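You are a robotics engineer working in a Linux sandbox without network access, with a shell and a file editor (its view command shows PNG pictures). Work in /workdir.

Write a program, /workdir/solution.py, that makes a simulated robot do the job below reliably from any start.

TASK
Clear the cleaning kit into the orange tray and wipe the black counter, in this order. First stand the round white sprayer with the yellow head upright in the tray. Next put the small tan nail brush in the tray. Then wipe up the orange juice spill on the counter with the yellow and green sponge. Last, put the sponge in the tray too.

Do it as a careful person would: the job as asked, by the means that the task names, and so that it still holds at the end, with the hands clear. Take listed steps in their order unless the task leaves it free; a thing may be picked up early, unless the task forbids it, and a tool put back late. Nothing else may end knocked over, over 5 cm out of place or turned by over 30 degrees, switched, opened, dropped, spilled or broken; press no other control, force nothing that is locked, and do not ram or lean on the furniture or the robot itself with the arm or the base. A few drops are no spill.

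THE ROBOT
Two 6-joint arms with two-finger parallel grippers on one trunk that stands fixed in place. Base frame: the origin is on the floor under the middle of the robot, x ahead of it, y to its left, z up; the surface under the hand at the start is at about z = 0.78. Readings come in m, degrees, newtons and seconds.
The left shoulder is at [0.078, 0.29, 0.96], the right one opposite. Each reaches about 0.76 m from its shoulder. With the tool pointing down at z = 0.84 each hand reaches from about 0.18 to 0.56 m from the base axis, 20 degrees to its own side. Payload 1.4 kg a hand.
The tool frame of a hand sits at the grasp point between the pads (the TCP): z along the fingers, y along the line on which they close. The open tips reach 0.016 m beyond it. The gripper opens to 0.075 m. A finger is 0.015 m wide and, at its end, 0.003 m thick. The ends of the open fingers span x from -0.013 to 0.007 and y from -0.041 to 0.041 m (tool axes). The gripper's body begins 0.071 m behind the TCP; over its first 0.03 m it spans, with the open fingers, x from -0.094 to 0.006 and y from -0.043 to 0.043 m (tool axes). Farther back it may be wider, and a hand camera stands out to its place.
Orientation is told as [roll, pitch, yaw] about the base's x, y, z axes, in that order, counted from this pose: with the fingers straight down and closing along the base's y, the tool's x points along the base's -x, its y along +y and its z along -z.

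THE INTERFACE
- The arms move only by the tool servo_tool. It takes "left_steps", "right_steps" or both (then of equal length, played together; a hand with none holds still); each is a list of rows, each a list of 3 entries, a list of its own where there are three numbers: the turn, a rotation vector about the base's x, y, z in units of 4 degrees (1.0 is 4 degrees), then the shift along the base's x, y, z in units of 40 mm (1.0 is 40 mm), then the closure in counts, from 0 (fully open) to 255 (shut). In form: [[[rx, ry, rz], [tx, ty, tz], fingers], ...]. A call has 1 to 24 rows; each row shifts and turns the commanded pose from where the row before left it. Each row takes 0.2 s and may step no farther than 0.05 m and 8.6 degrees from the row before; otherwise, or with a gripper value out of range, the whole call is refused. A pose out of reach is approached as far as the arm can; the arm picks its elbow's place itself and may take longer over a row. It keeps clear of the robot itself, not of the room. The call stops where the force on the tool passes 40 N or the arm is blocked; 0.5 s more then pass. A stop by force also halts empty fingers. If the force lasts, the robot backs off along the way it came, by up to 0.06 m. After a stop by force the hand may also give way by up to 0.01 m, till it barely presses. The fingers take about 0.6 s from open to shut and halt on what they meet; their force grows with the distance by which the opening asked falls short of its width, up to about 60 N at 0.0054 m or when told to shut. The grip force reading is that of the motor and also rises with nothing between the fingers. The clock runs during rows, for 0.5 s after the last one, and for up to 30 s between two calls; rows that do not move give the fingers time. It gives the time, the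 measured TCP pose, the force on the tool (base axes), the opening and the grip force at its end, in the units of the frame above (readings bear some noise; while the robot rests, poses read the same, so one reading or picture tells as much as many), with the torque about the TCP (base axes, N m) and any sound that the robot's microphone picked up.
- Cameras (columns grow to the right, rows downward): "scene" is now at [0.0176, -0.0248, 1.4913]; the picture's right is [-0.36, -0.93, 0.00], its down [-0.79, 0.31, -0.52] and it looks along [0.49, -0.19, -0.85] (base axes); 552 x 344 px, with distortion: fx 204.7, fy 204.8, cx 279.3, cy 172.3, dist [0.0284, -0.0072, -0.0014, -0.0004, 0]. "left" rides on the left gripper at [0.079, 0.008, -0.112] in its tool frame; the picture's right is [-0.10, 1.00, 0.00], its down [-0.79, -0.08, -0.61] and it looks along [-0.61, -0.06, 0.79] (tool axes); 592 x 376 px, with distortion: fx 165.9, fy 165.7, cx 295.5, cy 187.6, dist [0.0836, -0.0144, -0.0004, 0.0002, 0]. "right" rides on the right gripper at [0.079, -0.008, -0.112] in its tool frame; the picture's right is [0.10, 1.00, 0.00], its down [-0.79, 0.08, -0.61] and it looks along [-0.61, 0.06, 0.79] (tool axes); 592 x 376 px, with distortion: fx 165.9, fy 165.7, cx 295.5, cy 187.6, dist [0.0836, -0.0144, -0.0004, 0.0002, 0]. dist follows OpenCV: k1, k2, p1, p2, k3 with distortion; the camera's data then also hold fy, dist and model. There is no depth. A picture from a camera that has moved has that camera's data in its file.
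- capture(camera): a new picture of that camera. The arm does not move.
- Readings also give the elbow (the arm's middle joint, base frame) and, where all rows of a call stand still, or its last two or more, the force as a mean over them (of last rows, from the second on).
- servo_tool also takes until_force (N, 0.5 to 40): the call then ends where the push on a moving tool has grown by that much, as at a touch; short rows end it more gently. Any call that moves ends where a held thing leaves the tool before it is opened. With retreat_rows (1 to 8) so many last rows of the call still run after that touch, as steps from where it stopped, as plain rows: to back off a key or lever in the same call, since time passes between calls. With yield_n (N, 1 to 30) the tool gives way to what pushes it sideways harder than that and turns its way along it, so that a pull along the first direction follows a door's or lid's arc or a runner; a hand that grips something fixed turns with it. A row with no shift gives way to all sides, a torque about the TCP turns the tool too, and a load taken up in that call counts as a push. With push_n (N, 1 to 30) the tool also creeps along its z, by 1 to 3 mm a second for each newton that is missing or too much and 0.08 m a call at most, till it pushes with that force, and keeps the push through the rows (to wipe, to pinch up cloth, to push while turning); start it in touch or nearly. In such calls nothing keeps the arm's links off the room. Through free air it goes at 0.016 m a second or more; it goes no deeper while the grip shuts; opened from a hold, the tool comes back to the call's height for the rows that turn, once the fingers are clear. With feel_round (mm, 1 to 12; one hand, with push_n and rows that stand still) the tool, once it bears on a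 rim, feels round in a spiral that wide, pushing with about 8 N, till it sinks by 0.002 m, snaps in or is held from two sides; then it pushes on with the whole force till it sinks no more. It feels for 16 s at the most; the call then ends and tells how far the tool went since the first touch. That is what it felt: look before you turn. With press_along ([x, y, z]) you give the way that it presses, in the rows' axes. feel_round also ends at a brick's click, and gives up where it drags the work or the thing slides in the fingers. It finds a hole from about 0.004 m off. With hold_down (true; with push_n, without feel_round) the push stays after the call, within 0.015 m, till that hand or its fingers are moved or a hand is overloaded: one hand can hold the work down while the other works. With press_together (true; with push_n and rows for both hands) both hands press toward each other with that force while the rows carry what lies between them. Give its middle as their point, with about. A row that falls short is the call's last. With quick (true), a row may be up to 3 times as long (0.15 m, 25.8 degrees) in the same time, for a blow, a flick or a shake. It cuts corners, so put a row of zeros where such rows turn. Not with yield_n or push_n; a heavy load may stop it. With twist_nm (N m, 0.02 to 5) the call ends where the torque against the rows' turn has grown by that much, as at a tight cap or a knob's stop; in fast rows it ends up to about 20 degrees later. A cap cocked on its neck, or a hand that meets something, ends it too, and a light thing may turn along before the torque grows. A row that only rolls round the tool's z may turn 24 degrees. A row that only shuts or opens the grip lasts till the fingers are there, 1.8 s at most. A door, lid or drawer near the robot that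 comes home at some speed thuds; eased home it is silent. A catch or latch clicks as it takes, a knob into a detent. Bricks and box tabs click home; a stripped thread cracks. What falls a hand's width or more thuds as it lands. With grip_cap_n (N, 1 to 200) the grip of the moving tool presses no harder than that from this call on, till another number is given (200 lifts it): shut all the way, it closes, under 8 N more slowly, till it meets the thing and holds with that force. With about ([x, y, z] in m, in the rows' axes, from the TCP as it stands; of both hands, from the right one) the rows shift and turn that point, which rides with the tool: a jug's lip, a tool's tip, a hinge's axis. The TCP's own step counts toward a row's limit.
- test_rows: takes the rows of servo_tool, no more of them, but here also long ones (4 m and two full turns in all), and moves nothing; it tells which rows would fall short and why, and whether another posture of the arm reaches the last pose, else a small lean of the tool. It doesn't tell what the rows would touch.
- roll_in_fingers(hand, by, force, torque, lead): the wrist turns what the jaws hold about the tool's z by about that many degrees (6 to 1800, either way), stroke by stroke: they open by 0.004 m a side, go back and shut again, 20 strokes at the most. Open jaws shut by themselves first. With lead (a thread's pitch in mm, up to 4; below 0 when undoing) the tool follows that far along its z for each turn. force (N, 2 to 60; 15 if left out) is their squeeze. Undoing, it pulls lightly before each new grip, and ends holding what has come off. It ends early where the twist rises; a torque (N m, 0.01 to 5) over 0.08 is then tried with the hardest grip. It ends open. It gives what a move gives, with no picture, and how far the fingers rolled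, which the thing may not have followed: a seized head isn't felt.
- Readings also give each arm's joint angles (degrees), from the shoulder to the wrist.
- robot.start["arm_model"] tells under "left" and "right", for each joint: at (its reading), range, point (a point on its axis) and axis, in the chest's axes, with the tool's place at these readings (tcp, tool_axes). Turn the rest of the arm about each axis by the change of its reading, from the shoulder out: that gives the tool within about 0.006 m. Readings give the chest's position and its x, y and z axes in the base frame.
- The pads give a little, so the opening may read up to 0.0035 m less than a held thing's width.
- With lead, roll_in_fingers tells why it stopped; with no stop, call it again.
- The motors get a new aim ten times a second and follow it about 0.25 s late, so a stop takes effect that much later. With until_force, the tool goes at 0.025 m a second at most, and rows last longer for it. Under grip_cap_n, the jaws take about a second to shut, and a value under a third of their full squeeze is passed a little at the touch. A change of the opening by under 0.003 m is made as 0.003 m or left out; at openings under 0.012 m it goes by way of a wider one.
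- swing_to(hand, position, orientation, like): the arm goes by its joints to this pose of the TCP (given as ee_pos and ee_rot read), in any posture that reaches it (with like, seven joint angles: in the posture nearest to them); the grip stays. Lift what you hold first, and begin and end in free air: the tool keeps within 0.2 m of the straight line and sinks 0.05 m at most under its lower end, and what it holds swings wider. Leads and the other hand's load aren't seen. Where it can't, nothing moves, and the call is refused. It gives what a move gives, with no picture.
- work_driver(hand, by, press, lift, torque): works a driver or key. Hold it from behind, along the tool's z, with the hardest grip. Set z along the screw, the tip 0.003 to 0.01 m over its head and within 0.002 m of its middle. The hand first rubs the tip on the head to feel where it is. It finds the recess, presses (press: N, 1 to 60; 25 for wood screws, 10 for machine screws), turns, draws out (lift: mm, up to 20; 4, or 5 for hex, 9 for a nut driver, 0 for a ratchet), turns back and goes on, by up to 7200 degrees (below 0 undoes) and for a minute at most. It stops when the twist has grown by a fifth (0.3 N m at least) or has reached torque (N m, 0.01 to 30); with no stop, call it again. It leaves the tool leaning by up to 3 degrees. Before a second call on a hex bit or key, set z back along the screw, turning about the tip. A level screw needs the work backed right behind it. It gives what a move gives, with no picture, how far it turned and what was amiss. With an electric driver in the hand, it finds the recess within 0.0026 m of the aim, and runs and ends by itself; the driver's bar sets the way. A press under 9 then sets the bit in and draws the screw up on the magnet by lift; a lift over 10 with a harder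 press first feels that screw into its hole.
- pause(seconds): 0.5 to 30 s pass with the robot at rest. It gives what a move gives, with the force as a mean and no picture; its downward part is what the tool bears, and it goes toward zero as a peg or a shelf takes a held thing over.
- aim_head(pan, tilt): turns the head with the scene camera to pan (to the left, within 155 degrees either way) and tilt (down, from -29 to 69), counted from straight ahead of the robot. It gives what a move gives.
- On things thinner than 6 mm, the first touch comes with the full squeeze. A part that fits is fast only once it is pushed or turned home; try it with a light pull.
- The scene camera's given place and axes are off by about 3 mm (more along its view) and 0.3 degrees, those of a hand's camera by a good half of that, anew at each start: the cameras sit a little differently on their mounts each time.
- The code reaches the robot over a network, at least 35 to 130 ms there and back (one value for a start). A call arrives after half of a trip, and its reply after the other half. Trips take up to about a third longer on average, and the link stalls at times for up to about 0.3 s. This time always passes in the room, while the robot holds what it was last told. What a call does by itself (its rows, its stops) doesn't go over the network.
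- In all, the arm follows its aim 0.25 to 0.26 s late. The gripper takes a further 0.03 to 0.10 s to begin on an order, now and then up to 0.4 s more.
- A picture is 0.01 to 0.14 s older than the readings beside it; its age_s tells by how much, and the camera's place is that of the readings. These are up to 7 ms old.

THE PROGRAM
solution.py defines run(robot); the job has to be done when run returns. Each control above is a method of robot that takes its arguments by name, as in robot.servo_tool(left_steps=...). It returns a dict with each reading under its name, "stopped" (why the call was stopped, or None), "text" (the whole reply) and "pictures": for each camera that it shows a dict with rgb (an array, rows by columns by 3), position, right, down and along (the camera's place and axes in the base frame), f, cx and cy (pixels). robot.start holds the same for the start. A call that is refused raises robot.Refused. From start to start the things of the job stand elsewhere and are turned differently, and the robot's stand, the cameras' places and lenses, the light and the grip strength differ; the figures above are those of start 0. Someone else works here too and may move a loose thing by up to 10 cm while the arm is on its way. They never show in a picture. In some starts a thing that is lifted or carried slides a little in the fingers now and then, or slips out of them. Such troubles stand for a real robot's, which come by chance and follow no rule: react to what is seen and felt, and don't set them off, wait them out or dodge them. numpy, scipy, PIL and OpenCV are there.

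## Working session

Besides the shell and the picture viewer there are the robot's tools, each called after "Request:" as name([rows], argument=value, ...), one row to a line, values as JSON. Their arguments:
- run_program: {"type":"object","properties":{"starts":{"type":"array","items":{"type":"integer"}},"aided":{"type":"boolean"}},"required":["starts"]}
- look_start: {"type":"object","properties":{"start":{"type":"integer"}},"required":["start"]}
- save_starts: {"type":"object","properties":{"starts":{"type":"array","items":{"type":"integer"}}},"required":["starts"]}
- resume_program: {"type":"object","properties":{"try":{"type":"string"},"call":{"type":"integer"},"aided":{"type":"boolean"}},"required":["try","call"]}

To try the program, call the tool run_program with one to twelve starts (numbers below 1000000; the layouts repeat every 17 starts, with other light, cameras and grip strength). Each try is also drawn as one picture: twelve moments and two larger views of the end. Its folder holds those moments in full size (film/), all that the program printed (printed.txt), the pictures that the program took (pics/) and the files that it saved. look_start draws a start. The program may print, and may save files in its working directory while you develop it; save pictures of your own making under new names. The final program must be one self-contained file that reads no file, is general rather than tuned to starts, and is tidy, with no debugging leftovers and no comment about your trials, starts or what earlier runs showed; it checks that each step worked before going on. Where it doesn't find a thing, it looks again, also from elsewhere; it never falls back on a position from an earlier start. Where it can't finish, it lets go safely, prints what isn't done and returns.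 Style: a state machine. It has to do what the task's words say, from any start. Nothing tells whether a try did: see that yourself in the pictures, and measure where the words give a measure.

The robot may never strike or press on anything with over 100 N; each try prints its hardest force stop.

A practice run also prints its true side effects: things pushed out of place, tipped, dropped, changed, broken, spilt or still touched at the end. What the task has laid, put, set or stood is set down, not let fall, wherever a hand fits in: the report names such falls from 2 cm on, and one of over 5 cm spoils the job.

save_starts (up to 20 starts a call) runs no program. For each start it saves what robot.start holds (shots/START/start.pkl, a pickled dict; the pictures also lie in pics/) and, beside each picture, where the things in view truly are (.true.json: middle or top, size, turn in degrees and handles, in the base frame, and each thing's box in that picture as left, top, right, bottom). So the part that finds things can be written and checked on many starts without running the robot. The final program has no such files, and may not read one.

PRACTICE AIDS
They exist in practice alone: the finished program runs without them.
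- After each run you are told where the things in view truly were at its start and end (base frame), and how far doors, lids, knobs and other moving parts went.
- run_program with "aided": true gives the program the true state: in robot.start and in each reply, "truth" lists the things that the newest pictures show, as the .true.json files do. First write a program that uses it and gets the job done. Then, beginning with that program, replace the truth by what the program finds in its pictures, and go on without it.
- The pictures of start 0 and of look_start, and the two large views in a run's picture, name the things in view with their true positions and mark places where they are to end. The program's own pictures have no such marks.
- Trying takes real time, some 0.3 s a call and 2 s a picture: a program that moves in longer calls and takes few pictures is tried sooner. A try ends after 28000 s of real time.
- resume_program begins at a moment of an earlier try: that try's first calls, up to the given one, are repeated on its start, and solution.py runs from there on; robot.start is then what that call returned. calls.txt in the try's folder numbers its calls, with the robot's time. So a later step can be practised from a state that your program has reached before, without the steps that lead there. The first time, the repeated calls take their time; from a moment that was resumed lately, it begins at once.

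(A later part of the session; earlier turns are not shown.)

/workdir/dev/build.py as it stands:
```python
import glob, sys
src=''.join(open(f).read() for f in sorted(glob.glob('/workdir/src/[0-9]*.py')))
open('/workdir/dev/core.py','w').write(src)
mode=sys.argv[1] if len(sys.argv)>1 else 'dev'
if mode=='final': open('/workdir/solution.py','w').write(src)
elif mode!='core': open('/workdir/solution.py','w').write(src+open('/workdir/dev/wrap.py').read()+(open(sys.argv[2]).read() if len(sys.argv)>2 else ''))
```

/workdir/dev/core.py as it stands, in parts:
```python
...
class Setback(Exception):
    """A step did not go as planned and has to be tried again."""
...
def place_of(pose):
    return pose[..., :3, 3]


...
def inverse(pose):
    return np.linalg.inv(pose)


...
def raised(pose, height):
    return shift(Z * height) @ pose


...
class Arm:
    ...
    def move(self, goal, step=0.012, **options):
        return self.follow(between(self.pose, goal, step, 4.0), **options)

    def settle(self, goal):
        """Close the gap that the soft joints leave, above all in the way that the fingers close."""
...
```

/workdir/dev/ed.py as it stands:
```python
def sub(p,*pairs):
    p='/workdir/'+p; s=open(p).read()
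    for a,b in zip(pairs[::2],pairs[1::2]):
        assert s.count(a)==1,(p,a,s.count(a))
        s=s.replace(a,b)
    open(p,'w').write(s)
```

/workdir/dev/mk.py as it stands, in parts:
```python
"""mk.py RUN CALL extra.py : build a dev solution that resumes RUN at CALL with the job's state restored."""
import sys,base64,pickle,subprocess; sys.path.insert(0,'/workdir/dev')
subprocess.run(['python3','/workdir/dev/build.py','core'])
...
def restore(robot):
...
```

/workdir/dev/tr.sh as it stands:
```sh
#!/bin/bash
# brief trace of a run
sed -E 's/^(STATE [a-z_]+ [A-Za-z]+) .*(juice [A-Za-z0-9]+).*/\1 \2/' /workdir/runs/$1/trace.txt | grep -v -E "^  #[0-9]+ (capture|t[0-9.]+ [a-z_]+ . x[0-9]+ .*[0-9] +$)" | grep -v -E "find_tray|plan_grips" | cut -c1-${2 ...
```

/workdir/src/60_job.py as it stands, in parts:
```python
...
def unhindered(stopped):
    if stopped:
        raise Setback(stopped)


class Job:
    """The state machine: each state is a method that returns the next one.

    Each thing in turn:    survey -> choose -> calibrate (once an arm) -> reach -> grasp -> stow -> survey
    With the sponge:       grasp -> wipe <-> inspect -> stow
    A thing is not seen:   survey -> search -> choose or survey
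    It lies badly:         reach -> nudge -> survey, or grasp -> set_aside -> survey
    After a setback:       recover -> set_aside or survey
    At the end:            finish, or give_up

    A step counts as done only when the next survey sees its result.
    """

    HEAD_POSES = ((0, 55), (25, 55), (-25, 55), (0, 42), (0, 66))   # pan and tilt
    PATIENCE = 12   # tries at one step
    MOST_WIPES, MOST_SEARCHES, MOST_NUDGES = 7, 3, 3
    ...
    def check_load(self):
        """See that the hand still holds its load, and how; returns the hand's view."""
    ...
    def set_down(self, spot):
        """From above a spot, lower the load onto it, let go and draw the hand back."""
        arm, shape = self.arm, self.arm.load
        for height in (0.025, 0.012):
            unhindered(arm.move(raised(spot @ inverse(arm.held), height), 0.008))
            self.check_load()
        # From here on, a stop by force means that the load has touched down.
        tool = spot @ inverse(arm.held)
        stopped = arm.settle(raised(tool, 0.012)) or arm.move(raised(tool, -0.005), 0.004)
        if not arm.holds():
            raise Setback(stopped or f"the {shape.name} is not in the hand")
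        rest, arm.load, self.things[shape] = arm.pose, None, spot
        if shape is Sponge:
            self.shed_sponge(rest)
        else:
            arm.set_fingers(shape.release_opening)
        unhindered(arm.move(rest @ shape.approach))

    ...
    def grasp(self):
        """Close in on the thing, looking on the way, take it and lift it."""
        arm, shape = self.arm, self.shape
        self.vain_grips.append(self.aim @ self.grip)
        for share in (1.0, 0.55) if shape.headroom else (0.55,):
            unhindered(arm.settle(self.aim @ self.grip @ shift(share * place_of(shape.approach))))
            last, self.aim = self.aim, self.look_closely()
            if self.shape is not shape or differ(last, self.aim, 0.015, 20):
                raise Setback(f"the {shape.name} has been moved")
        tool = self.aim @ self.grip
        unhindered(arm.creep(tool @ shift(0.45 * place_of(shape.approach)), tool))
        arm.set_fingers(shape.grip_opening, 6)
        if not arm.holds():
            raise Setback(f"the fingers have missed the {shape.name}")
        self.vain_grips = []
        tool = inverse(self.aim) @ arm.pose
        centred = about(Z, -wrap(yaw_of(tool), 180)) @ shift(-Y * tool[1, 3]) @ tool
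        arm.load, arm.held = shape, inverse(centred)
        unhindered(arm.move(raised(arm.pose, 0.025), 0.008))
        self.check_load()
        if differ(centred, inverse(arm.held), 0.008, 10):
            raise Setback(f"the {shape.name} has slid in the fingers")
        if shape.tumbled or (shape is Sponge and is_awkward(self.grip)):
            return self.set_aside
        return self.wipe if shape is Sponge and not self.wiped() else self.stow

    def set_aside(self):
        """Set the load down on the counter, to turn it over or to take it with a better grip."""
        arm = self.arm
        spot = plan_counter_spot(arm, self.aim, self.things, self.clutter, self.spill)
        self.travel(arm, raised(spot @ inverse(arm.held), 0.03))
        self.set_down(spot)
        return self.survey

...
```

View /workdir/viz/a.png

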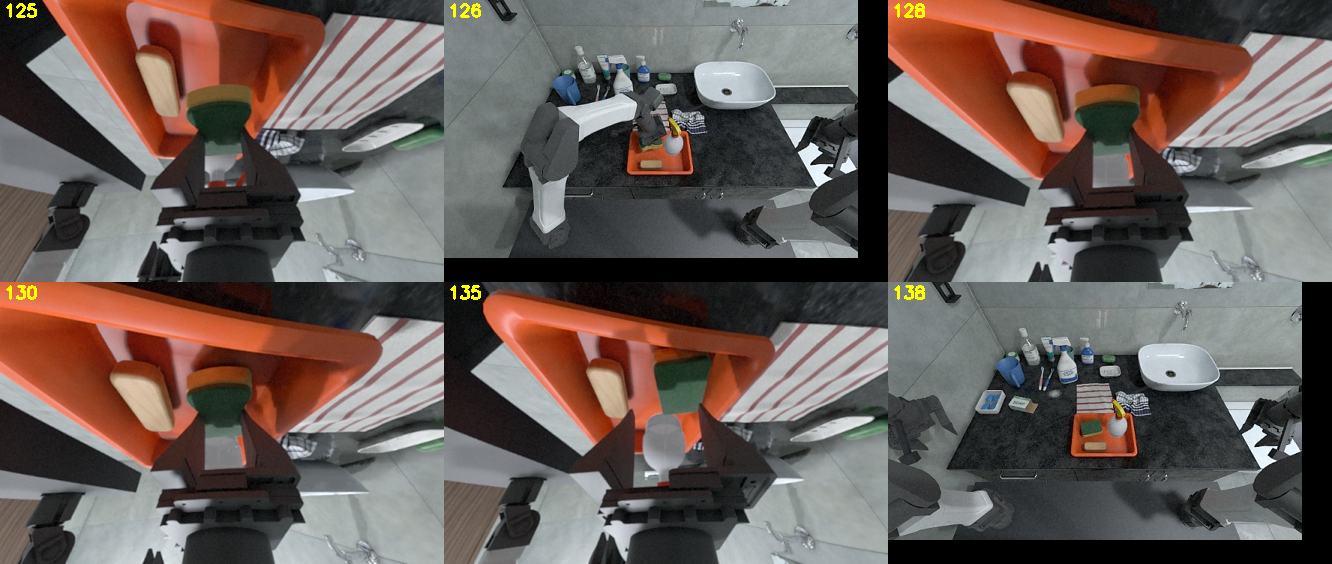

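```bash
cd /workdir; cat > /tmp/e.py <<'EOF'
import sys; sys.path.insert(0,'/workdir/dev')
from ed import sub
sub('src/60_job.py','''        for height in (0.025, 0.012):
            unhindered(arm.move(raised(spot @ inverse(arm.held), height), 0.008))
            self.check_load()
        # From here on, a stop by force means that the load has touched down.
        tool = spot @ inverse(arm.held)
        stopped = arm.settle(raised(tool, 0.012)) or arm.move(raised(tool, -0.005), 0.004)
''','''        for height in (0.025, 0.012):
            if place_of(arm.pose @ arm.held - spot)[2] > height:
                unhindered(arm.move(raised(spot @ inverse(arm.held), height), 0.008))
                self.check_load()
        # From here on, a stop by force means that the load has touched down.
        tool = spot @ inverse(arm.held)
        height = np.clip(place_of(arm.pose - tool)[2], 0.006, 0.012)
        stopped = arm.settle(raised(tool, height)) or arm.move(raised(tool, -0.005), 0.004)
''',
'''            raise Setback(f"the {shape.name} has slid in the fingers")
        if shape.tumbled''','''            return self.put_back
        if shape.tumbled''',
'''    def set_aside(self):''','''    def put_back(self):
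        """Lower a load that has slid in the fingers to where it stood, to take it anew."""
        print(f"The {self.shape.name} has slid in the fingers and is put back.")
        self.set_down(self.things[self.shape])
        return self.survey

    def set_aside(self):''',
'''    After a setback:       recover''','''    It slides when lifted: grasp -> put_back -> survey
    After a setback:       recover''')
EOF
python3 /tmp/e.py; python3 dev/build.py dev; cat dev/wrap.py | head -70; cat dev/mk.py
```

```text
# ================================================================ DEV WRAPPER
import pickle, traceback, time
np.set_printoptions(precision=4, suppress=True, linewidth=200)
_TRACE = []


def trace(*a):
    _TRACE.append(" ".join(map(str, a)))


class Logged:
    def __init__(self, robot):
        self._robot, self.start, self.Refused = robot, robot.start, robot.Refused
        self.log = [("start", {}, robot.start)]

    def __getattr__(self, name):
        def call(**kw):
            reply = getattr(self._robot, name)(**kw)
            self.log.append((name, kw, reply))
            n = len(self.log) - 1
            if name == "capture":
                trace(f"  #{n} capture {kw['camera']}")
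            else:
                side = "left" if "left_steps" in kw else "right" if "right_steps" in kw else kw.get("hand", "left")
                extra = [l for l in reply["text"].split("\n") if not any(l.startswith(k) for k in ("time_s", "left_", "right_", "chest", "head")) and "joints allow" not in l]
                opts = {k: v for k, v in kw.items() if not k.endswith("steps")}
                trace(f"  #{n} t{reply.get('time_s')} {name[:5]} {side[0]} x{len(kw.get(side + '_steps', []))} {opts or ''}", *(reply.get(side + k) for k in ("_ee_pos", "_ee_rot", "_wrist_force", "_opening", "_grip_force")), reply.get("stopped") or "", extra or "")
            return reply
        return call


def _wrapped(inner):
    def run(robot):
        logged = Logged(robot)
        try:
            inner(logged)
        except Exception:
            print(traceback.format_exc())
        finally:
            trace("cpu", time.process_time())
            pickle.dump(logged.log, open("log.pkl", "wb"))
            open("trace.txt", "w").write("\n".join(_TRACE) + "\n")
    return run


if "run" in globals():
    run = _wrapped(run)


_look = Arm.look


def _logged_look(self):
    view = _look(self)
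    log = getattr(self.robot, "log", None)
    if log is not None:
        log[-1][1].update(cam=view.pose.copy(), hand=self.pose, opening=self.opening, errors=(self.joint_error, self.base_error), load=self.load and self.load.__name__, held=getattr(self, "held", None))
    return view


Arm.look = _logged_look


def tilt_of(pose):
    return np.degrees(np.arccos(np.clip(pose[..., 2, 2], -1, 1)))


def _short(p):
"""mk.py RUN CALL extra.py : build a dev solution that resumes RUN at CALL with the job's state restored."""
import sys,base64,pickle,subprocess; sys.path.insert(0,'/workdir/dev')
subprocess.run(['python3','/workdir/dev/build.py','core'])
from lg import *
log=load(sys.argv[1]); n=int(sys.argv[2])
name,snap=[s for e in log[:n+1] for s in e[1].get('states',[])][-1]
print('state',name,[ (i,s[0]) for i,e in enumerate(log) for s in e[1].get('states',[])])
blob=base64.b85encode(__import__('zlib').compress(pickle.dumps(snap))).decode()
open('/workdir/dev/_tmp.py','w').write(f'''
import base64,zlib
def restore(robot):
    s=pickle.loads(zlib.decompress(base64.b85decode({blob!r})))
    readings=robot.pause(seconds=0.5); robot.start=dict(readings,pictures={{c:robot.capture(camera=c)['pictures'][c] for c in ('left','right')}})
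    J=Job(robot); G=globals(); J.things={{G[k]:v for k,v in s['things'].items()}}; J.shape=s['shape'] and G[s['shape']]; J.grip,J.aim=s['grip'],s['aim']; J.kind=J.shape and [k for k in (Sprayer,Brush,Sponge) if issubclass(J.shape,k)][0]
    for a in J.arms:
        d=s['arms'][a.side]
        a.joint_error,a.base_error,a.closure,a.held,a.calibrated=d['joint_error'],d['base_error'],d['closure'],d['held'],d['calibrated']; a.load=d['load'] and G[d['load']]
        if a.side==s['side']: J.arm=a
    if s['spill']:
        J.spill=Spill.__new__(Spill); vars(J.spill).update(s['spill']); J.clutter=Clutter.__new__(Clutter); vars(J.clutter).update(s['clutter'])
    return J,{name!r}
'''+open(sys.argv[3]).read())
subprocess.run(['python3','/workdir/dev/build.py','dev','/workdir/dev/_tmp.py'])
```

```bash
cd /workdir; bash dev/tr.sh 037_start86044 150 | sed -n 15,24p; cat dev/x_state.py; sed -n 70,140p dev/wrap.py
```

```text
  #24 t37.3 servo r x1  [0.3595, -0.2814, 0.9639] [-7.7, -30.8, 93.5] [4.1, -1.7, 1.4] 0.0601 0.1   err -1.2 -1.2 -0.9
  #25 t38.1 servo r x1  [0.3579, -0.2758, 0.9588] [-7.2, -31.2, 93.4] [4.5, -0.6, 1.3] 0.0601 0.1   err 1.4 0.4 1.0
  #28 t41.8 servo r x4  [0.3553, -0.2746, 0.9814] [-6.3, -31.3, 92.9] [3.6, -1.7, -0.7] 0.0152 51.9   err 0.5 1.8 2.4
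    find_held (array([-0.9639, -1.3022, -0.6769]), array([-0.0018, -0.0006,  0.0224]))
SETBACK the sprayer has slid in the fingers
STATE recover Sprayer juice 561
STATE set_aside Sprayer juice 561
    plan_counter_spot (0.362 -0.269 0.780 y75 t0)
  #31 t45.1 servo r x1  [0.3555, -0.2779, 1.0046] [-7.3, -33.7, 77.9] [6.1, -2.3, 1.7] 0.0152 51.9   err 2.0 2.1 2.1
    find_held (array([-0.0037, -0.5368, -0.3902]), array([-0.0024, -0.    ,  0.0018]))

@_wrapped
def run(robot):
    J, state = restore(robot)
    state, n = getattr(J, state), 0
    while state is not None:
        try:
            state = state()
        except (Setback, robot.Refused) as e:
            print("Setback", state.__name__, e); n += 1
            state = J.recover if n < 8 else J.give_up
def _short(p):
    return None if p is None else "(%.3f %.3f %.3f y%.0f t%.0f)" % (*place_of(p), yaw_of(p), tilt_of(p))


def _state(name):
    inner = getattr(Job, name)

    def state(self):
        log = self.robot.log
        snap = dict(things={k.__name__: v for k, v in self.things.items()}, shape=self.shape and self.shape.__name__, grip=self.grip, aim=self.aim, side=self.arm and self.arm.side,
                    arms={a.side: dict(joint_error=a.joint_error, base_error=a.base_error, closure=a.closure, load=a.load and a.load.__name__, held=a.held, calibrated=a.calibrated, read_pose=a.read_pose, opening=a.opening, grip_force=a.grip_force) for a in self.arms},
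                    spill=self.spill and dict(vars(self.spill)), clutter=self.clutter and dict(vars(self.clutter)))
        log[-1][1].setdefault("states", []).append((name, snap))
        trace("STATE", name, snap["shape"], {k: _short(v) for k, v in snap["things"].items()}, "juice", self.spill and len(self.spill.juice), "cpu %.1f" % time.process_time())
        try:
            return inner(self)
        except Setback as e:
            trace("SETBACK", e)
            raise
    state.__name__ = name
    setattr(Job, name, state)


for _n in "survey search choose nudge calibrate reach grasp set_aside wipe inspect stow recover give_up finish right_it".split():
    if hasattr(Job, _n):
        _state(_n)


def _traced(owner, name, show):
    inner = owner[name] if isinstance(owner, dict) else getattr(owner, name)

    def f(*a, **k):
        out = inner(*a, **k)
        trace("   ", name, show(out, *a))
        return out
    if isinstance(owner, dict):
        owner[name] = f
    else:
        setattr(owner, name, f)


_traced(globals(), "find_held", lambda o, v, s, t, h: None if o is None else difference(inverse(h), inverse(o)))
_traced(globals(), "plan_spot", lambda o, *a: _short(o))
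_traced(globals(), "plan_counter_spot", lambda o, *a: _short(o))
_traced(globals(), "plan_strokes", lambda o, *a: [[_short(e) for e in s] for s in o])
_traced(globals(), "plan_grips", lambda o, *a: o and "lean %.0f roll %.0f yaw %.0f" % (*np.degrees(np.arcsin(o[0][:2, 2])), yaw_of(o[0])))
_traced(globals(), "find_tray", lambda o, *a: _short(o))
_traced(globals(), "sponge_lies_flat", lambda o, *a: o)
_traced(globals(), "plan_nudge", lambda o, *a: o and [_short(p) for p in o])
_traced(Job, "look_closely", lambda o, j: j.shape.__name__ + _short(o))
_traced(Arm, "calibrate", lambda o, a, *r: (o, a.joint_error, a.base_error))


_settle = Arm.settle


def _logged_settle(self, goal, *a, **k):
    _GOAL.append(goal)
    try:
        return _settle(self, goal, *a, **k)
    finally:
        _GOAL.pop()


_GOAL = []
Arm.settle = _logged_settle
_move = Arm.move


def _logged_move(self, goal, *a, **k):
    out = _move(self, goal, *a, **k)
```

```bash
cd /workdir; sed -i 's/grasp set_aside wipe/grasp put_back set_aside wipe/' dev/wrap.py; cat > dev/x_put.py <<'EOF'

@_wrapped
def run(robot):
    J, state = restore(robot)
    state, n = J.put_back, 0
    while state is not None:
        try:
            state = state()
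        except (Setback, robot.Refused) as e:
            print("Setback", state.__name__, e); n += 1
            state = J.recover if n < 8 else J.give_up
EOF
python3 dev/mk.py 037_86044 29 dev/x_put.py | cut -c1-200
```

```text
state set_aside [(0, 'survey'), (4, 'choose'), (4, 'calibrate'), (12, 'reach'), (16, 'grasp'), (29, 'recover'), (29, 'set_aside'), (37, 'survey'), (40, 'choose'), (40, 'reach'), (44, 'grasp'), (57, 's
```

Request:
resume_program(try="037_start86044", call=29)

```text
start 86044: the program ran to its end; ended at 204 s after 119 calls; force stops 0; side effects: none; picture: runs/038_start86044/film.png
truly, at the start (base frame, m): water sprayer middle [0.36, -0.27, 0.851], turned -90.0 degrees; tray top [0.37, -0.03, 0.784], turned -90.0 degrees; nail brush middle [0.277, 0.25, 0.797], turned 168.0 degrees; sponge middle [0.548, 0.256, 0.796]; red trigger middle [0.36, -0.231, 0.924], turned to -0.0 degrees (shut 0.0, open 20.0); yellow spray head middle [0.36, -0.254, 0.88], turned -90.0 degrees; orange tray middle [0.37, -0.03, 0.809], turned -90.0 degrees; checked cloth middle [0.578, -0.184, 0.792], its own corners [[0.625, -0.123, 0.781], [0.501, -0.095, 0.781], [0.506, -0.281, 0.781], [0.618, -0.243, 0.781]], 52% lying open; red-striped cloth middle [0.615, 0.015, 0.781], its own corners [[0.504, 0.104, 0.782], [0.515, -0.089, 0.782], [0.725, -0.07, 0.781], [0.712, 0.12, 0.782]], 97% lying open
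truly, at the end (base frame, m): water sprayer middle [0.404, -0.097, 0.855], turned -149.0 degrees; tray top [0.37, -0.03, 0.784], turned -90.0 degrees; nail brush middle [0.328, -0.006, 0.801], turned 90.0 degrees; sponge middle [0.406, 0.004, 0.8]; laundry capsule middle [0.541, 0.533, 0.794], turned 4.0 degrees; laundry capsule middle [0.539, 0.576, 0.794], turned -2.0 degrees; empty soap carton middle [0.556, 0.384, 0.797], turned -104.0 degrees; capsule box middle [0.57, 0.555, 0.8], turned -90.0 degrees; yellow spray head middle [0.418, -0.089, 0.884], turned -149.0 degrees; laundry capsule middle [0.601, 0.534, 0.794], turned -4.0 degrees; laundry capsule middle [0.6, 0.577, 0.794], turned 3.0 degrees; red trigger middle [0.438, -0.077, 0.928], turned to -0.0 degrees (shut 0.0, open 20.0)
truly, parts that move: red trigger turns from 0 (shut) to 20 (open) degrees: -0 at the start, -0 to -0 on the way, -0 at the end; bathroom cleaner trigger turns from 0 (shut) to 20 (open) degrees: -0 at the start, -0 to -0 on the way, -0 at the end; top counter drawer slides from 0 (shut) to 420 (open) mm: 0 at the start, 0 to 0 on the way, 0 at the end; middle counter drawer slides from 0 (shut) to 420 (open) mm: 0 at the start, 0 to 0 on the way, 0 at the end; left cupboard door turns from 0 (shut) to 100 (open) degrees: 0 at the start, 0 to 0 on the way, 0 at the end
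The sprayer has slid in the fingers and is put back.
Done: the counter is wiped and the kit is in the tray.
```

```bash
cd /workdir; bash dev/tr.sh 038_start86044 150 | head -8; python3 dev/build.py dev
```

```text
STATE put_back Sprayer juice 561
  #4 t44.0 servo r x1  [0.3591, -0.2795, 0.9891] [-9.2, -31.5, 93.8] [5.9, 0.0, 0.6] 0.0152 52.2   err 0.1 -0.4 -3.1
  #5 t44.8 servo r x1  [0.3566, -0.2776, 0.984] [-7.9, -32.5, 93.0] [0.6, 0.8, 0.1] 0.0152 52.0   err 0.8 2.2 1.8
  #6 t45.6 servo r x1  [0.3577, -0.2779, 0.9845] [-7.9, -32.5, 93.3] [-5.0, 1.6, -4.7] 0.0152 52.6   err 0.7 1.1 1.2
  #7 t46.8 servo r x3  [0.3615, -0.2777, 0.9816] [-9.4, -32.3, 94.1] [2.9, -1.6, 2.5] 0.0152 51.5   err -3.4 -2.9 -5.0
  #9 t50.1 servo r x6  [0.3591, -0.3396, 0.9963] [-9.5, -31.9, 94.1] [-3.4, 2.5, -2.6] 0.0502 0.0   err -0.6 0.7 1.1
STATE survey Sprayer juice 561
STATE choose Sprayer juice 560
```

Request:
run_program(starts=[97000,97001,97002,97003,97004,97005,97006,97007,97008,97009,97010,97011])

```text
start 97000: the program ran to its end; ended at 104 s after 78 calls; force stops 0; side effects: sponge was laid on the spill, not wiped over it; picture: runs/039_start97000/film.png
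truly, at the start (base frame, m): water sprayer middle [0.41, -0.27, 0.851], turned -90.0 degrees; tray top [0.42, -0.03, 0.784], turned -90.0 degrees; nail brush middle [0.323, 0.173, 0.797], turned -165.0 degrees; sponge middle [0.597, 0.253, 0.796]; red trigger middle [0.41, -0.231, 0.924], turned to -0.0 degrees (shut 0.0, open 20.0); yellow spray head middle [0.41, -0.254, 0.88], turned -90.0 degrees; orange tray middle [0.42, -0.03, 0.809], turned -90.0 degrees; checked cloth middle [0.628, -0.184, 0.792], its own corners [[0.675, -0.123, 0.781], [0.551, -0.095, 0.781], [0.556, -0.281, 0.781], [0.668, -0.243, 0.781]], 52% lying open; empty soap carton middle [0.606, 0.384, 0.797], turned -104.0 degrees; red-striped cloth middle [0.665, 0.015, 0.781], its own corners [[0.554, 0.104, 0.782], [0.565, -0.089, 0.782], [0.775, -0.07, 0.781], [0.762, 0.12, 0.782]], 97% lying open
truly, at the end (base frame, m): water sprayer middle [0.452, -0.094, 0.855], turned -151.0 degrees; tray top [0.42, -0.03, 0.784], turned -90.0 degrees; nail brush middle [0.351, 0.128, 0.797], turned -161.0 degrees; sponge middle [0.597, 0.253, 0.796]; laundry capsule middle [0.591, 0.533, 0.794], turned 4.0 degrees; empty soap carton middle [0.606, 0.384, 0.797], turned -104.0 degrees; laundry capsule middle [0.589, 0.576, 0.794], turned -2.0 degrees; yellow spray head middle [0.466, -0.086, 0.884], turned -151.0 degrees; capsule box middle [0.62, 0.555, 0.8], turned -90.0 degrees
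truly, parts that move: red trigger turns from 0 (shut) to 20 (open) degrees: -0 at the start, -0 to -0 on the way, -0 at the end; bathroom cleaner trigger turns from 0 (shut) to 20 (open) degrees: -0 at the start, -0 to -0 on the way, -0 at the end; top counter drawer slides from 0 (shut) to 420 (open) mm: 0 at the start, 0 to 0 on the way, 0 at the end
Setback in grasp: the nail brush has been moved
Setback in reach: the nail brush is out of reach
Setback in reach: the nail brush is out of reach
Setback in reach: the nail brush is out of reach
Setback in reach: the nail brush is out of reach
Setback in reach: the nail brush is out of reach
Setback in reach: the nail brush is out of reach
Setback in reach: the nail brush is out of reach
Setback in reach: the nail brush is out of reach
Setback in reach: the nail brush is out of reach
Setback in reach: the nail brush is out of reach
Setback in reach: the nail brush is out of reach
Not done: put the nail brush in the tray; wipe up the juice; put the sponge in the tray

start 97001: the program ran to its end; ended at 185 s after 126 calls; force stops 0; side effects: none; picture: runs/039_start97001/film.png
truly, at the start (base frame, m): water sprayer middle [0.46, -0.27, 0.851], turned -90.0 degrees; tray top [0.47, -0.03, 0.784], turned -90.0 degrees; nail brush middle [0.37, 0.178, 0.797], turned 138.0 degrees; sponge middle [0.642, 0.262, 0.796]; yellow spray head middle [0.46, -0.254, 0.88], turned -90.0 degrees; red trigger middle [0.46, -0.231, 0.924], turned to -0.0 degrees (shut 0.0, open 20.0); orange tray middle [0.47, -0.03, 0.809], turned -90.0 degrees
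truly, at the end (base frame, m): water sprayer middle [0.505, -0.097, 0.855], turned -146.0 degrees; tray top [0.47, -0.03, 0.784], turned -90.0 degrees; nail brush middle [0.425, -0.027, 0.801], turned 90.0 degrees; sponge middle [0.499, 0.007, 0.8]
truly, parts that move: red trigger turns from 0 (shut) to 20 (open) degrees: -0 at the start, -0 to -0 on the way, -0 at the end; bathroom cleaner trigger turns from 0 (shut) to 20 (open) degrees: -0 at the start, -0 to -0 on the way, -0 at the end; top counter drawer slides from 0 (shut) to 420 (open) mm: 0 at the start, 0 to 0 on the way, 0 at the end; left cupboard door turns from 0 (shut) to 100 (open) degrees: 0 at the start, 0 to 0 on the way, 0 at the end
Done: the counter is wiped and the kit is in the tray.

start 97002: the program ran to its end; ended at 204 s after 141 calls; force stops 0; side effects: none; picture: runs/039_start97002/film.png
truly, at the start (base frame, m): water sprayer middle [0.46, -0.27, 0.851], turned -90.0 degrees; tray top [0.443, -0.057, 0.784], turned 4.0 degrees; nail brush middle [0.44, 0.14, 0.797], turned -15.0 degrees; sponge middle [0.664, 0.201, 0.796]; yellow spray head middle [0.46, -0.254, 0.88], turned -90.0 degrees; red trigger middle [0.46, -0.231, 0.924], turned to -0.0 degrees (shut 0.0, open 20.0); orange tray middle [0.443, -0.057, 0.809], turned 4.0 degrees
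truly, at the end (base frame, m): water sprayer middle [0.506, -0.086, 0.855], turned -157.0 degrees; tray top [0.443, -0.057, 0.784], turned 4.0 degrees; nail brush middle [0.418, -0.012, 0.801], turned 4.0 degrees; sponge middle [0.413, -0.089, 0.8]
truly, parts that move: red trigger turns from 0 (shut) to 20 (open) degrees: -0 at the start, -0 to -0 on the way, -0 at the end; bathroom cleaner trigger turns from 0 (shut) to 20 (open) degrees: -0 at the start, -0 to -0 on the way, -0 at the end; top counter drawer slides from 0 (shut) to 420 (open) mm: 0 at the start, 0 to 0 on the way, 0 at the end; left cupboard door turns from 0 (shut) to 100 (open) degrees: 0 at the start, 0 to 0 on the way, 0 at the end; middle counter drawer slides from 0 (shut) to 420 (open) mm: 0 at the start, 0 to 0 on the way, 0 at the end
Done: the counter is wiped and the kit is in the tray.

start 97003: the program ran to its end; ended at 172 s after 118 calls; force stops 0; side effects: none; picture: runs/039_start97003/film.png
truly, at the start (base frame, m): water sprayer middle [0.46, -0.22, 0.851], turned -90.0 degrees; tray top [0.439, 0.004, 0.784], turned 80.0 degrees; nail brush middle [0.355, 0.317, 0.797], turned 108.0 degrees; sponge middle [0.619, 0.256, 0.796]; yellow spray head middle [0.46, -0.204, 0.88], turned -90.0 degrees; red trigger middle [0.46, -0.181, 0.924], turned to -0.0 degrees (shut 0.0, open 20.0); orange tray middle [0.439, 0.004, 0.809], turned 80.0 degrees
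truly, at the end (base frame, m): water sprayer middle [0.46, -0.066, 0.855], turned -144.0 degrees; tray top [0.439, 0.004, 0.784], turned 80.0 degrees; nail brush middle [0.491, 0.046, 0.801], turned 80.0 degrees; sponge middle [0.418, 0.029, 0.8]
truly, parts that move: red trigger turns from 0 (shut) to 20 (open) degrees: -0 at the start, -0 to -0 on the way, -0 at the end; top counter drawer slides from 0 (shut) to 420 (open) mm: 0 at the start, 0 to 0 on the way, 0 at the end; middle counter drawer slides from 0 (shut) to 420 (open) mm: 0 at the start, 0 to 0 on the way, 0 at the end; bathroom cleaner trigger turns from 0 (shut) to 20 (open) degrees: -0 at the start, -0 to -0 on the way, -0 at the end; left cupboard door turns from 0 (shut) to 100 (open) degrees: 0 at the start, 0 to 0 on the way, 0 at the end
Done: the counter is wiped and the kit is in the tray.

start 97004: the program ran to its end; ended at 184 s after 128 calls; force stops 0; side effects: none; picture: runs/039_start97004/film.png
truly, at the start (base frame, m): water sprayer middle [0.46, -0.27, 0.851], turned -90.0 degrees; tray top [0.47, -0.03, 0.784], turned -90.0 degrees; nail brush middle [0.385, 0.258, 0.797], turned 98.0 degrees; sponge middle [0.623, 0.195, 0.796]; red trigger middle [0.46, -0.231, 0.924], turned to -0.0 degrees (shut 0.0, open 20.0); yellow spray head middle [0.46, -0.254, 0.88], turned -90.0 degrees; orange tray middle [0.47, -0.03, 0.809], turned -90.0 degrees; checked cloth middle [0.678, -0.184, 0.792], its own corners [[0.725, -0.123, 0.781], [0.601, -0.095, 0.781], [0.606, -0.281, 0.781], [0.718, -0.243, 0.781]], 52% lying open; empty soap carton middle [0.656, 0.384, 0.797], turned -104.0 degrees
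truly, at the end (base frame, m): water sprayer middle [0.502, -0.101, 0.855], turned -145.0 degrees; tray top [0.47, -0.03, 0.784], turned -90.0 degrees; nail brush middle [0.423, -0.05, 0.801], turned 90.0 degrees; sponge middle [0.497, 0.004, 0.8]
truly, parts that move: red trigger turns from 0 (shut) to 20 (open) degrees: -0 at the start, -0 to -0 on the way, -0 at the end; bathroom cleaner trigger turns from 0 (shut) to 20 (open) degrees: -0 at the start, -0 to -0 on the way, -0 at the end; top counter drawer slides from 0 (shut) to 420 (open) mm: 0 at the start, 0 to 0 on the way, 0 at the end; middle counter drawer slides from 0 (shut) to 420 (open) mm: 0 at the start, 0 to 0 on the way, 0 at the end; left cupboard door turns from 0 (shut) to 100 (open) degrees: 0 at the start, 0 to 0 on the way, 0 at the end
Done: the counter is wiped and the kit is in the tray.

start 97005: the program ran to its end; ended at 182 s after 125 calls; force stops 0; side effects: none; picture: runs/039_start97005/film.png
truly, at the start (base frame, m): water sprayer middle [0.36, -0.22, 0.851], turned -90.0 degrees; tray top [0.33, 0.014, 0.784], turned 90.0 degrees; nail brush middle [0.297, 0.327, 0.797], turned -120.0 degrees; sponge middle [0.564, 0.228, 0.796]; red trigger middle [0.36, -0.181, 0.924], turned to -0.0 degrees (shut 0.0, open 20.0); yellow spray head middle [0.36, -0.204, 0.88], turned -90.0 degrees; orange tray middle [0.33, 0.014, 0.809], turned 90.0 degrees; checked cloth middle [0.578, -0.134, 0.792], its own corners [[0.625, -0.073, 0.781], [0.501, -0.045, 0.781], [0.506, -0.231, 0.781], [0.618, -0.193, 0.781]], 52% lying open; empty soap carton middle [0.556, 0.434, 0.797], turned -104.0 degrees; red-striped cloth middle [0.615, 0.065, 0.781], its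 own corners [[0.504, 0.154, 0.782], [0.515, -0.039, 0.782], [0.725, -0.02, 0.781], [0.712, 0.17, 0.782]], 97% lying open; top counter drawer middle [0.454, 0.415, 0.63], slid to 0.0 (shut 0.0, open 0.42)
truly, at the end (base frame, m): water sprayer middle [0.365, -0.049, 0.855], turned -148.0 degrees; tray top [0.33, 0.014, 0.784], turned 90.0 degrees; nail brush middle [0.381, 0.063, 0.801], turned 90.0 degrees; sponge middle [0.312, 0.046, 0.8]; empty soap carton middle [0.556, 0.434, 0.797], turned -104.0 degrees; laundry capsule middle [0.541, 0.583, 0.794], turned 4.0 degrees; laundry capsule middle [0.539, 0.626, 0.794], turned -2.0 degrees; capsule box middle [0.57, 0.605, 0.8], turned -90.0 degrees; yellow spray head middle [0.378, -0.041, 0.884], turned -148.0 degrees; laundry capsule middle [0.601, 0.584, 0.794], turned -4.0 degrees; top counter drawer middle [0.454, 0.415, 0.63], slid to 0.0 (shut 0.0, open 0.42)
truly, parts that move: red trigger turns from 0 (shut) to 20 (open) degrees: -0 at the start, -0 to -0 on the way, -0 at the end; top counter drawer slides from 0 (shut) to 420 (open) mm: 0 at the start, 0 to 0 on the way, 0 at the end; bathroom cleaner trigger turns from 0 (shut) to 20 (open) degrees: -0 at the start, -0 to -0 on the way, -0 at the end; middle counter drawer slides from 0 (shut) to 420 (open) mm: 0 at the start, 0 to 0 on the way, 0 at the end; left cupboard door turns from 0 (shut) to 100 (open) degrees: 0 at the start, 0 to 0 on the way, 0 at the end
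Done: the counter is wiped and the kit is in the tray.

start 97006: the program ran to its end; ended at 223 s after 152 calls; force stops 0; side effects: none; picture: runs/039_start97006/film.png
truly, at the start (base frame, m): water sprayer middle [0.46, -0.22, 0.851], turned -90.0 degrees; tray top [0.449, 0.029, 0.784], turned 89.0 degrees; nail brush middle [0.366, 0.311, 0.797], turned 7.0 degrees; sponge middle [0.678, 0.272, 0.796]; yellow spray head middle [0.46, -0.204, 0.88], turned -90.0 degrees; red trigger middle [0.46, -0.181, 0.924], turned to -0.0 degrees (shut 0.0, open 20.0); orange tray middle [0.449, 0.029, 0.809], turned 89.0 degrees
truly, at the end (base frame, m): water sprayer middle [0.48, -0.037, 0.855], turned -151.0 degrees; tray top [0.449, 0.029, 0.784], turned 89.0 degrees; nail brush middle [0.491, 0.079, 0.801], turned -91.0 degrees; sponge middle [0.415, 0.078, 0.8]
truly, parts that move: red trigger turns from 0 (shut) to 20 (open) degrees: -0 at the start, -0 to -0 on the way, -0 at the end; bathroom cleaner trigger turns from 0 (shut) to 20 (open) degrees: -0 at the start, -0 to -0 on the way, -0 at the end; top counter drawer slides from 0 (shut) to 420 (open) mm: 0 at the start, 0 to 0 on the way, 0 at the end; middle counter drawer slides from 0 (shut) to 420 (open) mm: 0 at the start, 0 to 0 on the way, 0 at the end; left cupboard door turns from 0 (shut) to 100 (open) degrees: 0 at the start, 0 to 0 on the way, 0 at the end
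Done: the counter is wiped and the kit is in the tray.

start 97007: the program ran to its end; ended at 216 s after 143 calls; force stops 0; side effects: none; picture: runs/039_start97007/film.png
truly, at the start (base frame, m): water sprayer middle [0.41, -0.32, 0.851], turned -90.0 degrees; tray top [0.414, -0.068, 0.784], turned -98.0 degrees; nail brush middle [0.328, 0.16, 0.797], turned -142.0 degrees; sponge middle [0.618, 0.197, 0.796]; red trigger middle [0.41, -0.281, 0.924], turned to -0.0 degrees (shut 0.0, open 20.0); yellow spray head middle [0.41, -0.304, 0.88], turned -90.0 degrees; orange tray middle [0.414, -0.068, 0.809], turned -98.0 degrees; checked cloth middle [0.628, -0.234, 0.792], its own corners [[0.675, -0.173, 0.781], [0.551, -0.145, 0.781], [0.556, -0.331, 0.781], [0.668, -0.293, 0.781]], 52% lying open; empty soap carton middle [0.606, 0.334, 0.797], turned -104.0 degrees; red-striped cloth middle [0.665, -0.035, 0.781], its own corners [[0.554, 0.054, 0.782], [0.565, -0.139, 0.782], [0.775, -0.12, 0.781], [0.762, 0.07, 0.782]], 97% lying open
truly, at the end (base frame, m): water sprayer middle [0.437, -0.142, 0.855], turned -153.0 degrees; tray top [0.414, -0.068, 0.784], turned -98.0 degrees; nail brush middle [0.462, -0.028, 0.801], turned 82.0 degrees; sponge middle [0.384, -0.046, 0.8]; yellow spray head middle [0.451, -0.134, 0.884], turned -153.0 degrees; laundry capsule middle [0.591, 0.483, 0.794], turned 4.0 degrees; laundry capsule middle [0.589, 0.526, 0.794], turned -2.0 degrees; red trigger middle [0.472, -0.124, 0.928], turned to -0.0 degrees (shut 0.0, open 20.0)
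truly, parts that move: red trigger turns from 0 (shut) to 20 (open) degrees: -0 at the start, -0 to -0 on the way, -0 at the end; bathroom cleaner trigger turns from 0 (shut) to 20 (open) degrees: -0 at the start, -0 to -0 on the way, -0 at the end; top counter drawer slides from 0 (shut) to 420 (open) mm: 0 at the start, 0 to 0 on the way, 0 at the end; left cupboard door turns from 0 (shut) to 100 (open) degrees: 0 at the start, 0 to 0 on the way, 0 at the end
The sprayer has slid in the fingers and is put back.
Done: the counter is wiped and the kit is in the tray.

start 97008: the program ran to its end; ended at 186 s after 129 calls; force stops 0; side effects: none; picture: runs/039_start97008/film.png
truly, at the start (base frame, m): water sprayer middle [0.41, -0.22, 0.851], turned -90.0 degrees; tray top [0.384, 0.058, 0.784], turned -83.0 degrees; nail brush middle [0.321, 0.291, 0.797], turned 177.0 degrees; sponge middle [0.574, 0.251, 0.796]; yellow spray head middle [0.41, -0.204, 0.88], turned -90.0 degrees; red trigger middle [0.41, -0.181, 0.924], turned to -0.0 degrees (shut 0.0, open 20.0); orange tray middle [0.384, 0.058, 0.809], turned -83.0 degrees; empty soap carton middle [0.606, 0.434, 0.797], turned -104.0 degrees
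truly, at the end (base frame, m): water sprayer middle [0.426, -0.003, 0.855], turned -142.0 degrees; tray top [0.384, 0.058, 0.784], turned -83.0 degrees; nail brush middle [0.428, 0.112, 0.801], turned 97.0 degrees; sponge middle [0.367, 0.102, 0.8]; empty soap carton middle [0.606, 0.434, 0.797], turned -104.0 degrees; laundry capsule middle [0.591, 0.583, 0.794], turned 4.0 degrees; laundry capsule middle [0.589, 0.626, 0.794], turned -2.0 degrees
truly, parts that move: red trigger turns from 0 (shut) to 20 (open) degrees: -0 at the start, -0 to -0 on the way, -0 at the end; bathroom cleaner trigger turns from 0 (shut) to 20 (open) degrees: -0 at the start, -0 to -0 on the way, -0 at the end; top counter drawer slides from 0 (shut) to 420 (open) mm: 0 at the start, 0 to 0 on the way, 0 at the end; middle counter drawer slides from 0 (shut) to 420 (open) mm: 0 at the start, 0 to 0 on the way, 0 at the end; left cupboard door turns from 0 (shut) to 100 (open) degrees: 0 at the start, 0 to 0 on the way, 0 at the end
Done: the counter is wiped and the kit is in the tray.

start 97009: the program ran to its end; ended at 186 s after 128 calls; force stops 0; side effects: none; picture: runs/039_start97009/film.png
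truly, at the start (base frame, m): water sprayer middle [0.36, -0.27, 0.851], turned -90.0 degrees; tray top [0.37, -0.03, 0.784], turned -90.0 degrees; nail brush middle [0.277, 0.25, 0.797], turned 168.0 degrees; sponge middle [0.548, 0.256, 0.796]; red trigger middle [0.36, -0.231, 0.924], turned to -0.0 degrees (shut 0.0, open 20.0); yellow spray head middle [0.36, -0.254, 0.88], turned -90.0 degrees; orange tray middle [0.37, -0.03, 0.809], turned -90.0 degrees; checked cloth middle [0.578, -0.184, 0.792], its own corners [[0.625, -0.123, 0.781], [0.501, -0.095, 0.781], [0.506, -0.281, 0.781], [0.618, -0.243, 0.781]], 52% lying open; red-striped cloth middle [0.615, 0.015, 0.781], its own corners [[0.504, 0.104, 0.782], [0.515, -0.089, 0.782], [0.725, -0.07, 0.781], [0.712, 0.12, 0.782]], 97% lying open; empty soap carton middle [0.556, 0.384, 0.797], turned -104.0 degrees
truly, at the end (base frame, m): water sprayer middle [0.404, -0.093, 0.855], turned -151.0 degrees; tray top [0.37, -0.03, 0.784], turned -90.0 degrees; nail brush middle [0.418, 0.013, 0.801], turned 91.0 degrees; sponge middle [0.35, 0.003, 0.8]; laundry capsule middle [0.541, 0.533, 0.794], turned 4.0 degrees; empty soap carton middle [0.556, 0.384, 0.797], turned -104.0 degrees; laundry capsule middle [0.539, 0.576, 0.794], turned -2.0 degrees; yellow spray head middle [0.419, -0.085, 0.884], turned -151.0 degrees; capsule box middle [0.57, 0.555, 0.8], turned -90.0 degrees; laundry capsule middle [0.601, 0.534, 0.794], turned -4.0 degrees; red trigger middle [0.439, -0.074, 0.928], turned to -0.0 degrees (shut 0.0, open 20.0); laundry capsule middle [0.6, 0.577, 0.794], turned 3.0 degrees
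truly, parts that move: red trigger turns from 0 (shut) to 20 (open) degrees: -0 at the start, -0 to -0 on the way, -0 at the end; bathroom cleaner trigger turns from 0 (shut) to 20 (open) degrees: -0 at the start, -0 to -0 on the way, -0 at the end; top counter drawer slides from 0 (shut) to 420 (open) mm: 0 at the start, 0 to 0 on the way, 0 at the end; left cupboard door turns from 0 (shut) to 100 (open) degrees: 0 at the start, 0 to 0 on the way, 0 at the end
Setback in grasp: the nail brush has been moved
Done: the counter is wiped and the kit is in the tray.

start 97010: the program ran to its end; ended at 191 s after 128 calls; force stops 0; side effects: none; picture: runs/039_start97010/film.png
truly, at the start (base frame, m): water sprayer middle [0.36, -0.27, 0.851], turned -90.0 degrees; tray top [0.359, 0.0, 0.784], turned -84.0 degrees; nail brush middle [0.296, 0.286, 0.797], turned -122.0 degrees; sponge middle [0.595, 0.177, 0.796]; yellow spray head middle [0.36, -0.254, 0.88], turned -90.0 degrees; red trigger middle [0.36, -0.231, 0.924], turned to -0.0 degrees (shut 0.0, open 20.0); orange tray middle [0.359, 0.0, 0.809], turned -84.0 degrees; empty soap carton middle [0.556, 0.384, 0.797], turned -104.0 degrees; checked cloth middle [0.578, -0.184, 0.792], its own corners [[0.625, -0.123, 0.781], [0.501, -0.095, 0.781], [0.506, -0.281, 0.781], [0.618, -0.243, 0.781]], 52% lying open; bathroom cleaner trigger middle [0.743, 0.204, 1.005], turned to -0.0 degrees (shut 0.0, open 20.0); laundry capsule middle [0.541, 0.533, 0.794], turned 4.0 degrees; top counter drawer middle [0.454, 0.365, 0.63], slid to 0.0 (shut 0.0, open 0.42)
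truly, at the end (base frame, m): water sprayer middle [0.402, -0.057, 0.855], turned -141.0 degrees; tray top [0.359, 0.0, 0.784], turned -84.0 degrees; nail brush middle [0.401, 0.057, 0.801], turned 96.0 degrees; sponge middle [0.328, 0.019, 0.8]; laundry capsule middle [0.541, 0.533, 0.794], turned 4.0 degrees; laundry capsule middle [0.539, 0.576, 0.794], turned -2.0 degrees; empty soap carton middle [0.556, 0.384, 0.797], turned -104.0 degrees; capsule box middle [0.57, 0.555, 0.8], turned -90.0 degrees; laundry capsule middle [0.601, 0.534, 0.794], turned -4.0 degrees; yellow spray head middle [0.414, -0.047, 0.884], turned -141.0 degrees; laundry capsule middle [0.6, 0.577, 0.794], turned 3.0 degrees
truly, parts that move: red trigger turns from 0 (shut) to 20 (open) degrees: -0 at the start, -0 to -0 on the way, -0 at the end; bathroom cleaner trigger turns from 0 (shut) to 20 (open) degrees: -0 at the start, -0 to -0 on the way, -0 at the end; top counter drawer slides from 0 (shut) to 420 (open) mm: 0 at the start, 0 to 0 on the way, 0 at the end; middle counter drawer slides from 0 (shut) to 420 (open) mm: 0 at the start, 0 to 0 on the way, 0 at the end; left cupboard door turns from 0 (shut) to 100 (open) degrees: 0 at the start, 0 to 0 on the way, 0 at the end
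Done: the counter is wiped and the kit is in the tray.

start 97011: the program ran to its end; ended at 186 s after 121 calls; force stops 0; side effects: none; picture: runs/039_start97011/film.png
truly, at the start (base frame, m): water sprayer middle [0.36, -0.22, 0.851], turned -90.0 degrees; tray top [0.367, 0.055, 0.784], turned -89.0 degrees; nail brush middle [0.291, 0.315, 0.797], turned 119.0 degrees; sponge middle [0.566, 0.27, 0.796]; red trigger middle [0.36, -0.181, 0.924], turned to -0.0 degrees (shut 0.0, open 20.0); yellow spray head middle [0.36, -0.204, 0.88], turned -90.0 degrees; orange tray middle [0.367, 0.055, 0.809], turned -89.0 degrees; empty soap carton middle [0.556, 0.434, 0.797], turned -104.0 degrees; checked cloth middle [0.578, -0.134, 0.792], its own corners [[0.625, -0.073, 0.781], [0.501, -0.045, 0.781], [0.506, -0.231, 0.781], [0.618, -0.193, 0.781]], 52% lying open; top counter drawer middle [0.454, 0.415, 0.63], slid to 0.0 (shut 0.0, open 0.42); laundry capsule middle [0.541, 0.583, 0.794], turned 4.0 degrees; red-striped cloth middle [0.615, 0.065, 0.781], its own corners [[0.504, 0.154, 0.782], [0.515, -0.039, 0.782], [0.725, -0.02, 0.781], [0.712, 0.17, 0.782]], 97% lying open; bathroom cleaner trigger middle [0.743, 0.254, 1.005], turned to -0.0 degrees (shut 0.0, open 20.0); laundry capsule middle [0.539, 0.626, 0.794], turned -2.0 degrees; capsule box middle [0.57, 0.605, 0.8], turned -90.0 degrees; laundry capsule middle [0.601, 0.584, 0.794], turned -4.0 degrees
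truly, at the end (base frame, m): water sprayer middle [0.404, -0.013, 0.855], turned -134.0 degrees; tray top [0.367, 0.055, 0.784], turned -89.0 degrees; nail brush middle [0.412, 0.109, 0.801], turned 91.0 degrees; sponge middle [0.337, 0.078, 0.8]; empty soap carton middle [0.556, 0.434, 0.797], turned -104.0 degrees; laundry capsule middle [0.541, 0.583, 0.794], turned 4.0 degrees; laundry capsule middle [0.539, 0.626, 0.794], turned -2.0 degrees; capsule box middle [0.57, 0.605, 0.8], turned -90.0 degrees; laundry capsule middle [0.601, 0.584, 0.794], turned -4.0 degrees
truly, parts that move: red trigger turns from 0 (shut) to 20 (open) degrees: -0 at the start, -0 to -0 on the way, -0 at the end; top counter drawer slides from 0 (shut) to 420 (open) mm: 0 at the start, 0 to 0 on the way, 0 at the end; bathroom cleaner trigger turns from 0 (shut) to 20 (open) degrees: -0 at the start, -0 to -0 on the way, -0 at the end; middle counter drawer slides from 0 (shut) to 420 (open) mm: 0 at the start, 0 to 0 on the way, 0 at the end; left cupboard door turns from 0 (shut) to 100 (open) degrees: 0 at the start, 0 to 0 on the way, 0 at the end
Done: the counter is wiped and the kit is in the tray.
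```

```bash
cd /workdir; ls; wc -l src/*; ls runs | tail -15
```

```text
dev
pics
runs
shots
solution.py
src
start0
viz
  163 src/10_geometry.py
  175 src/20_shapes.py
  500 src/30_vision.py
  234 src/40_arm.py
  287 src/50_plans.py
  404 src/60_job.py
 1763 total
037_start86027
037_start86044
038_start86044
039_start97000
039_start97001
039_start97002
039_start97003
039_start97004
039_start97005
039_start97006
039_start97007
039_start97008
039_start97009
039_start97010
039_start97011
```

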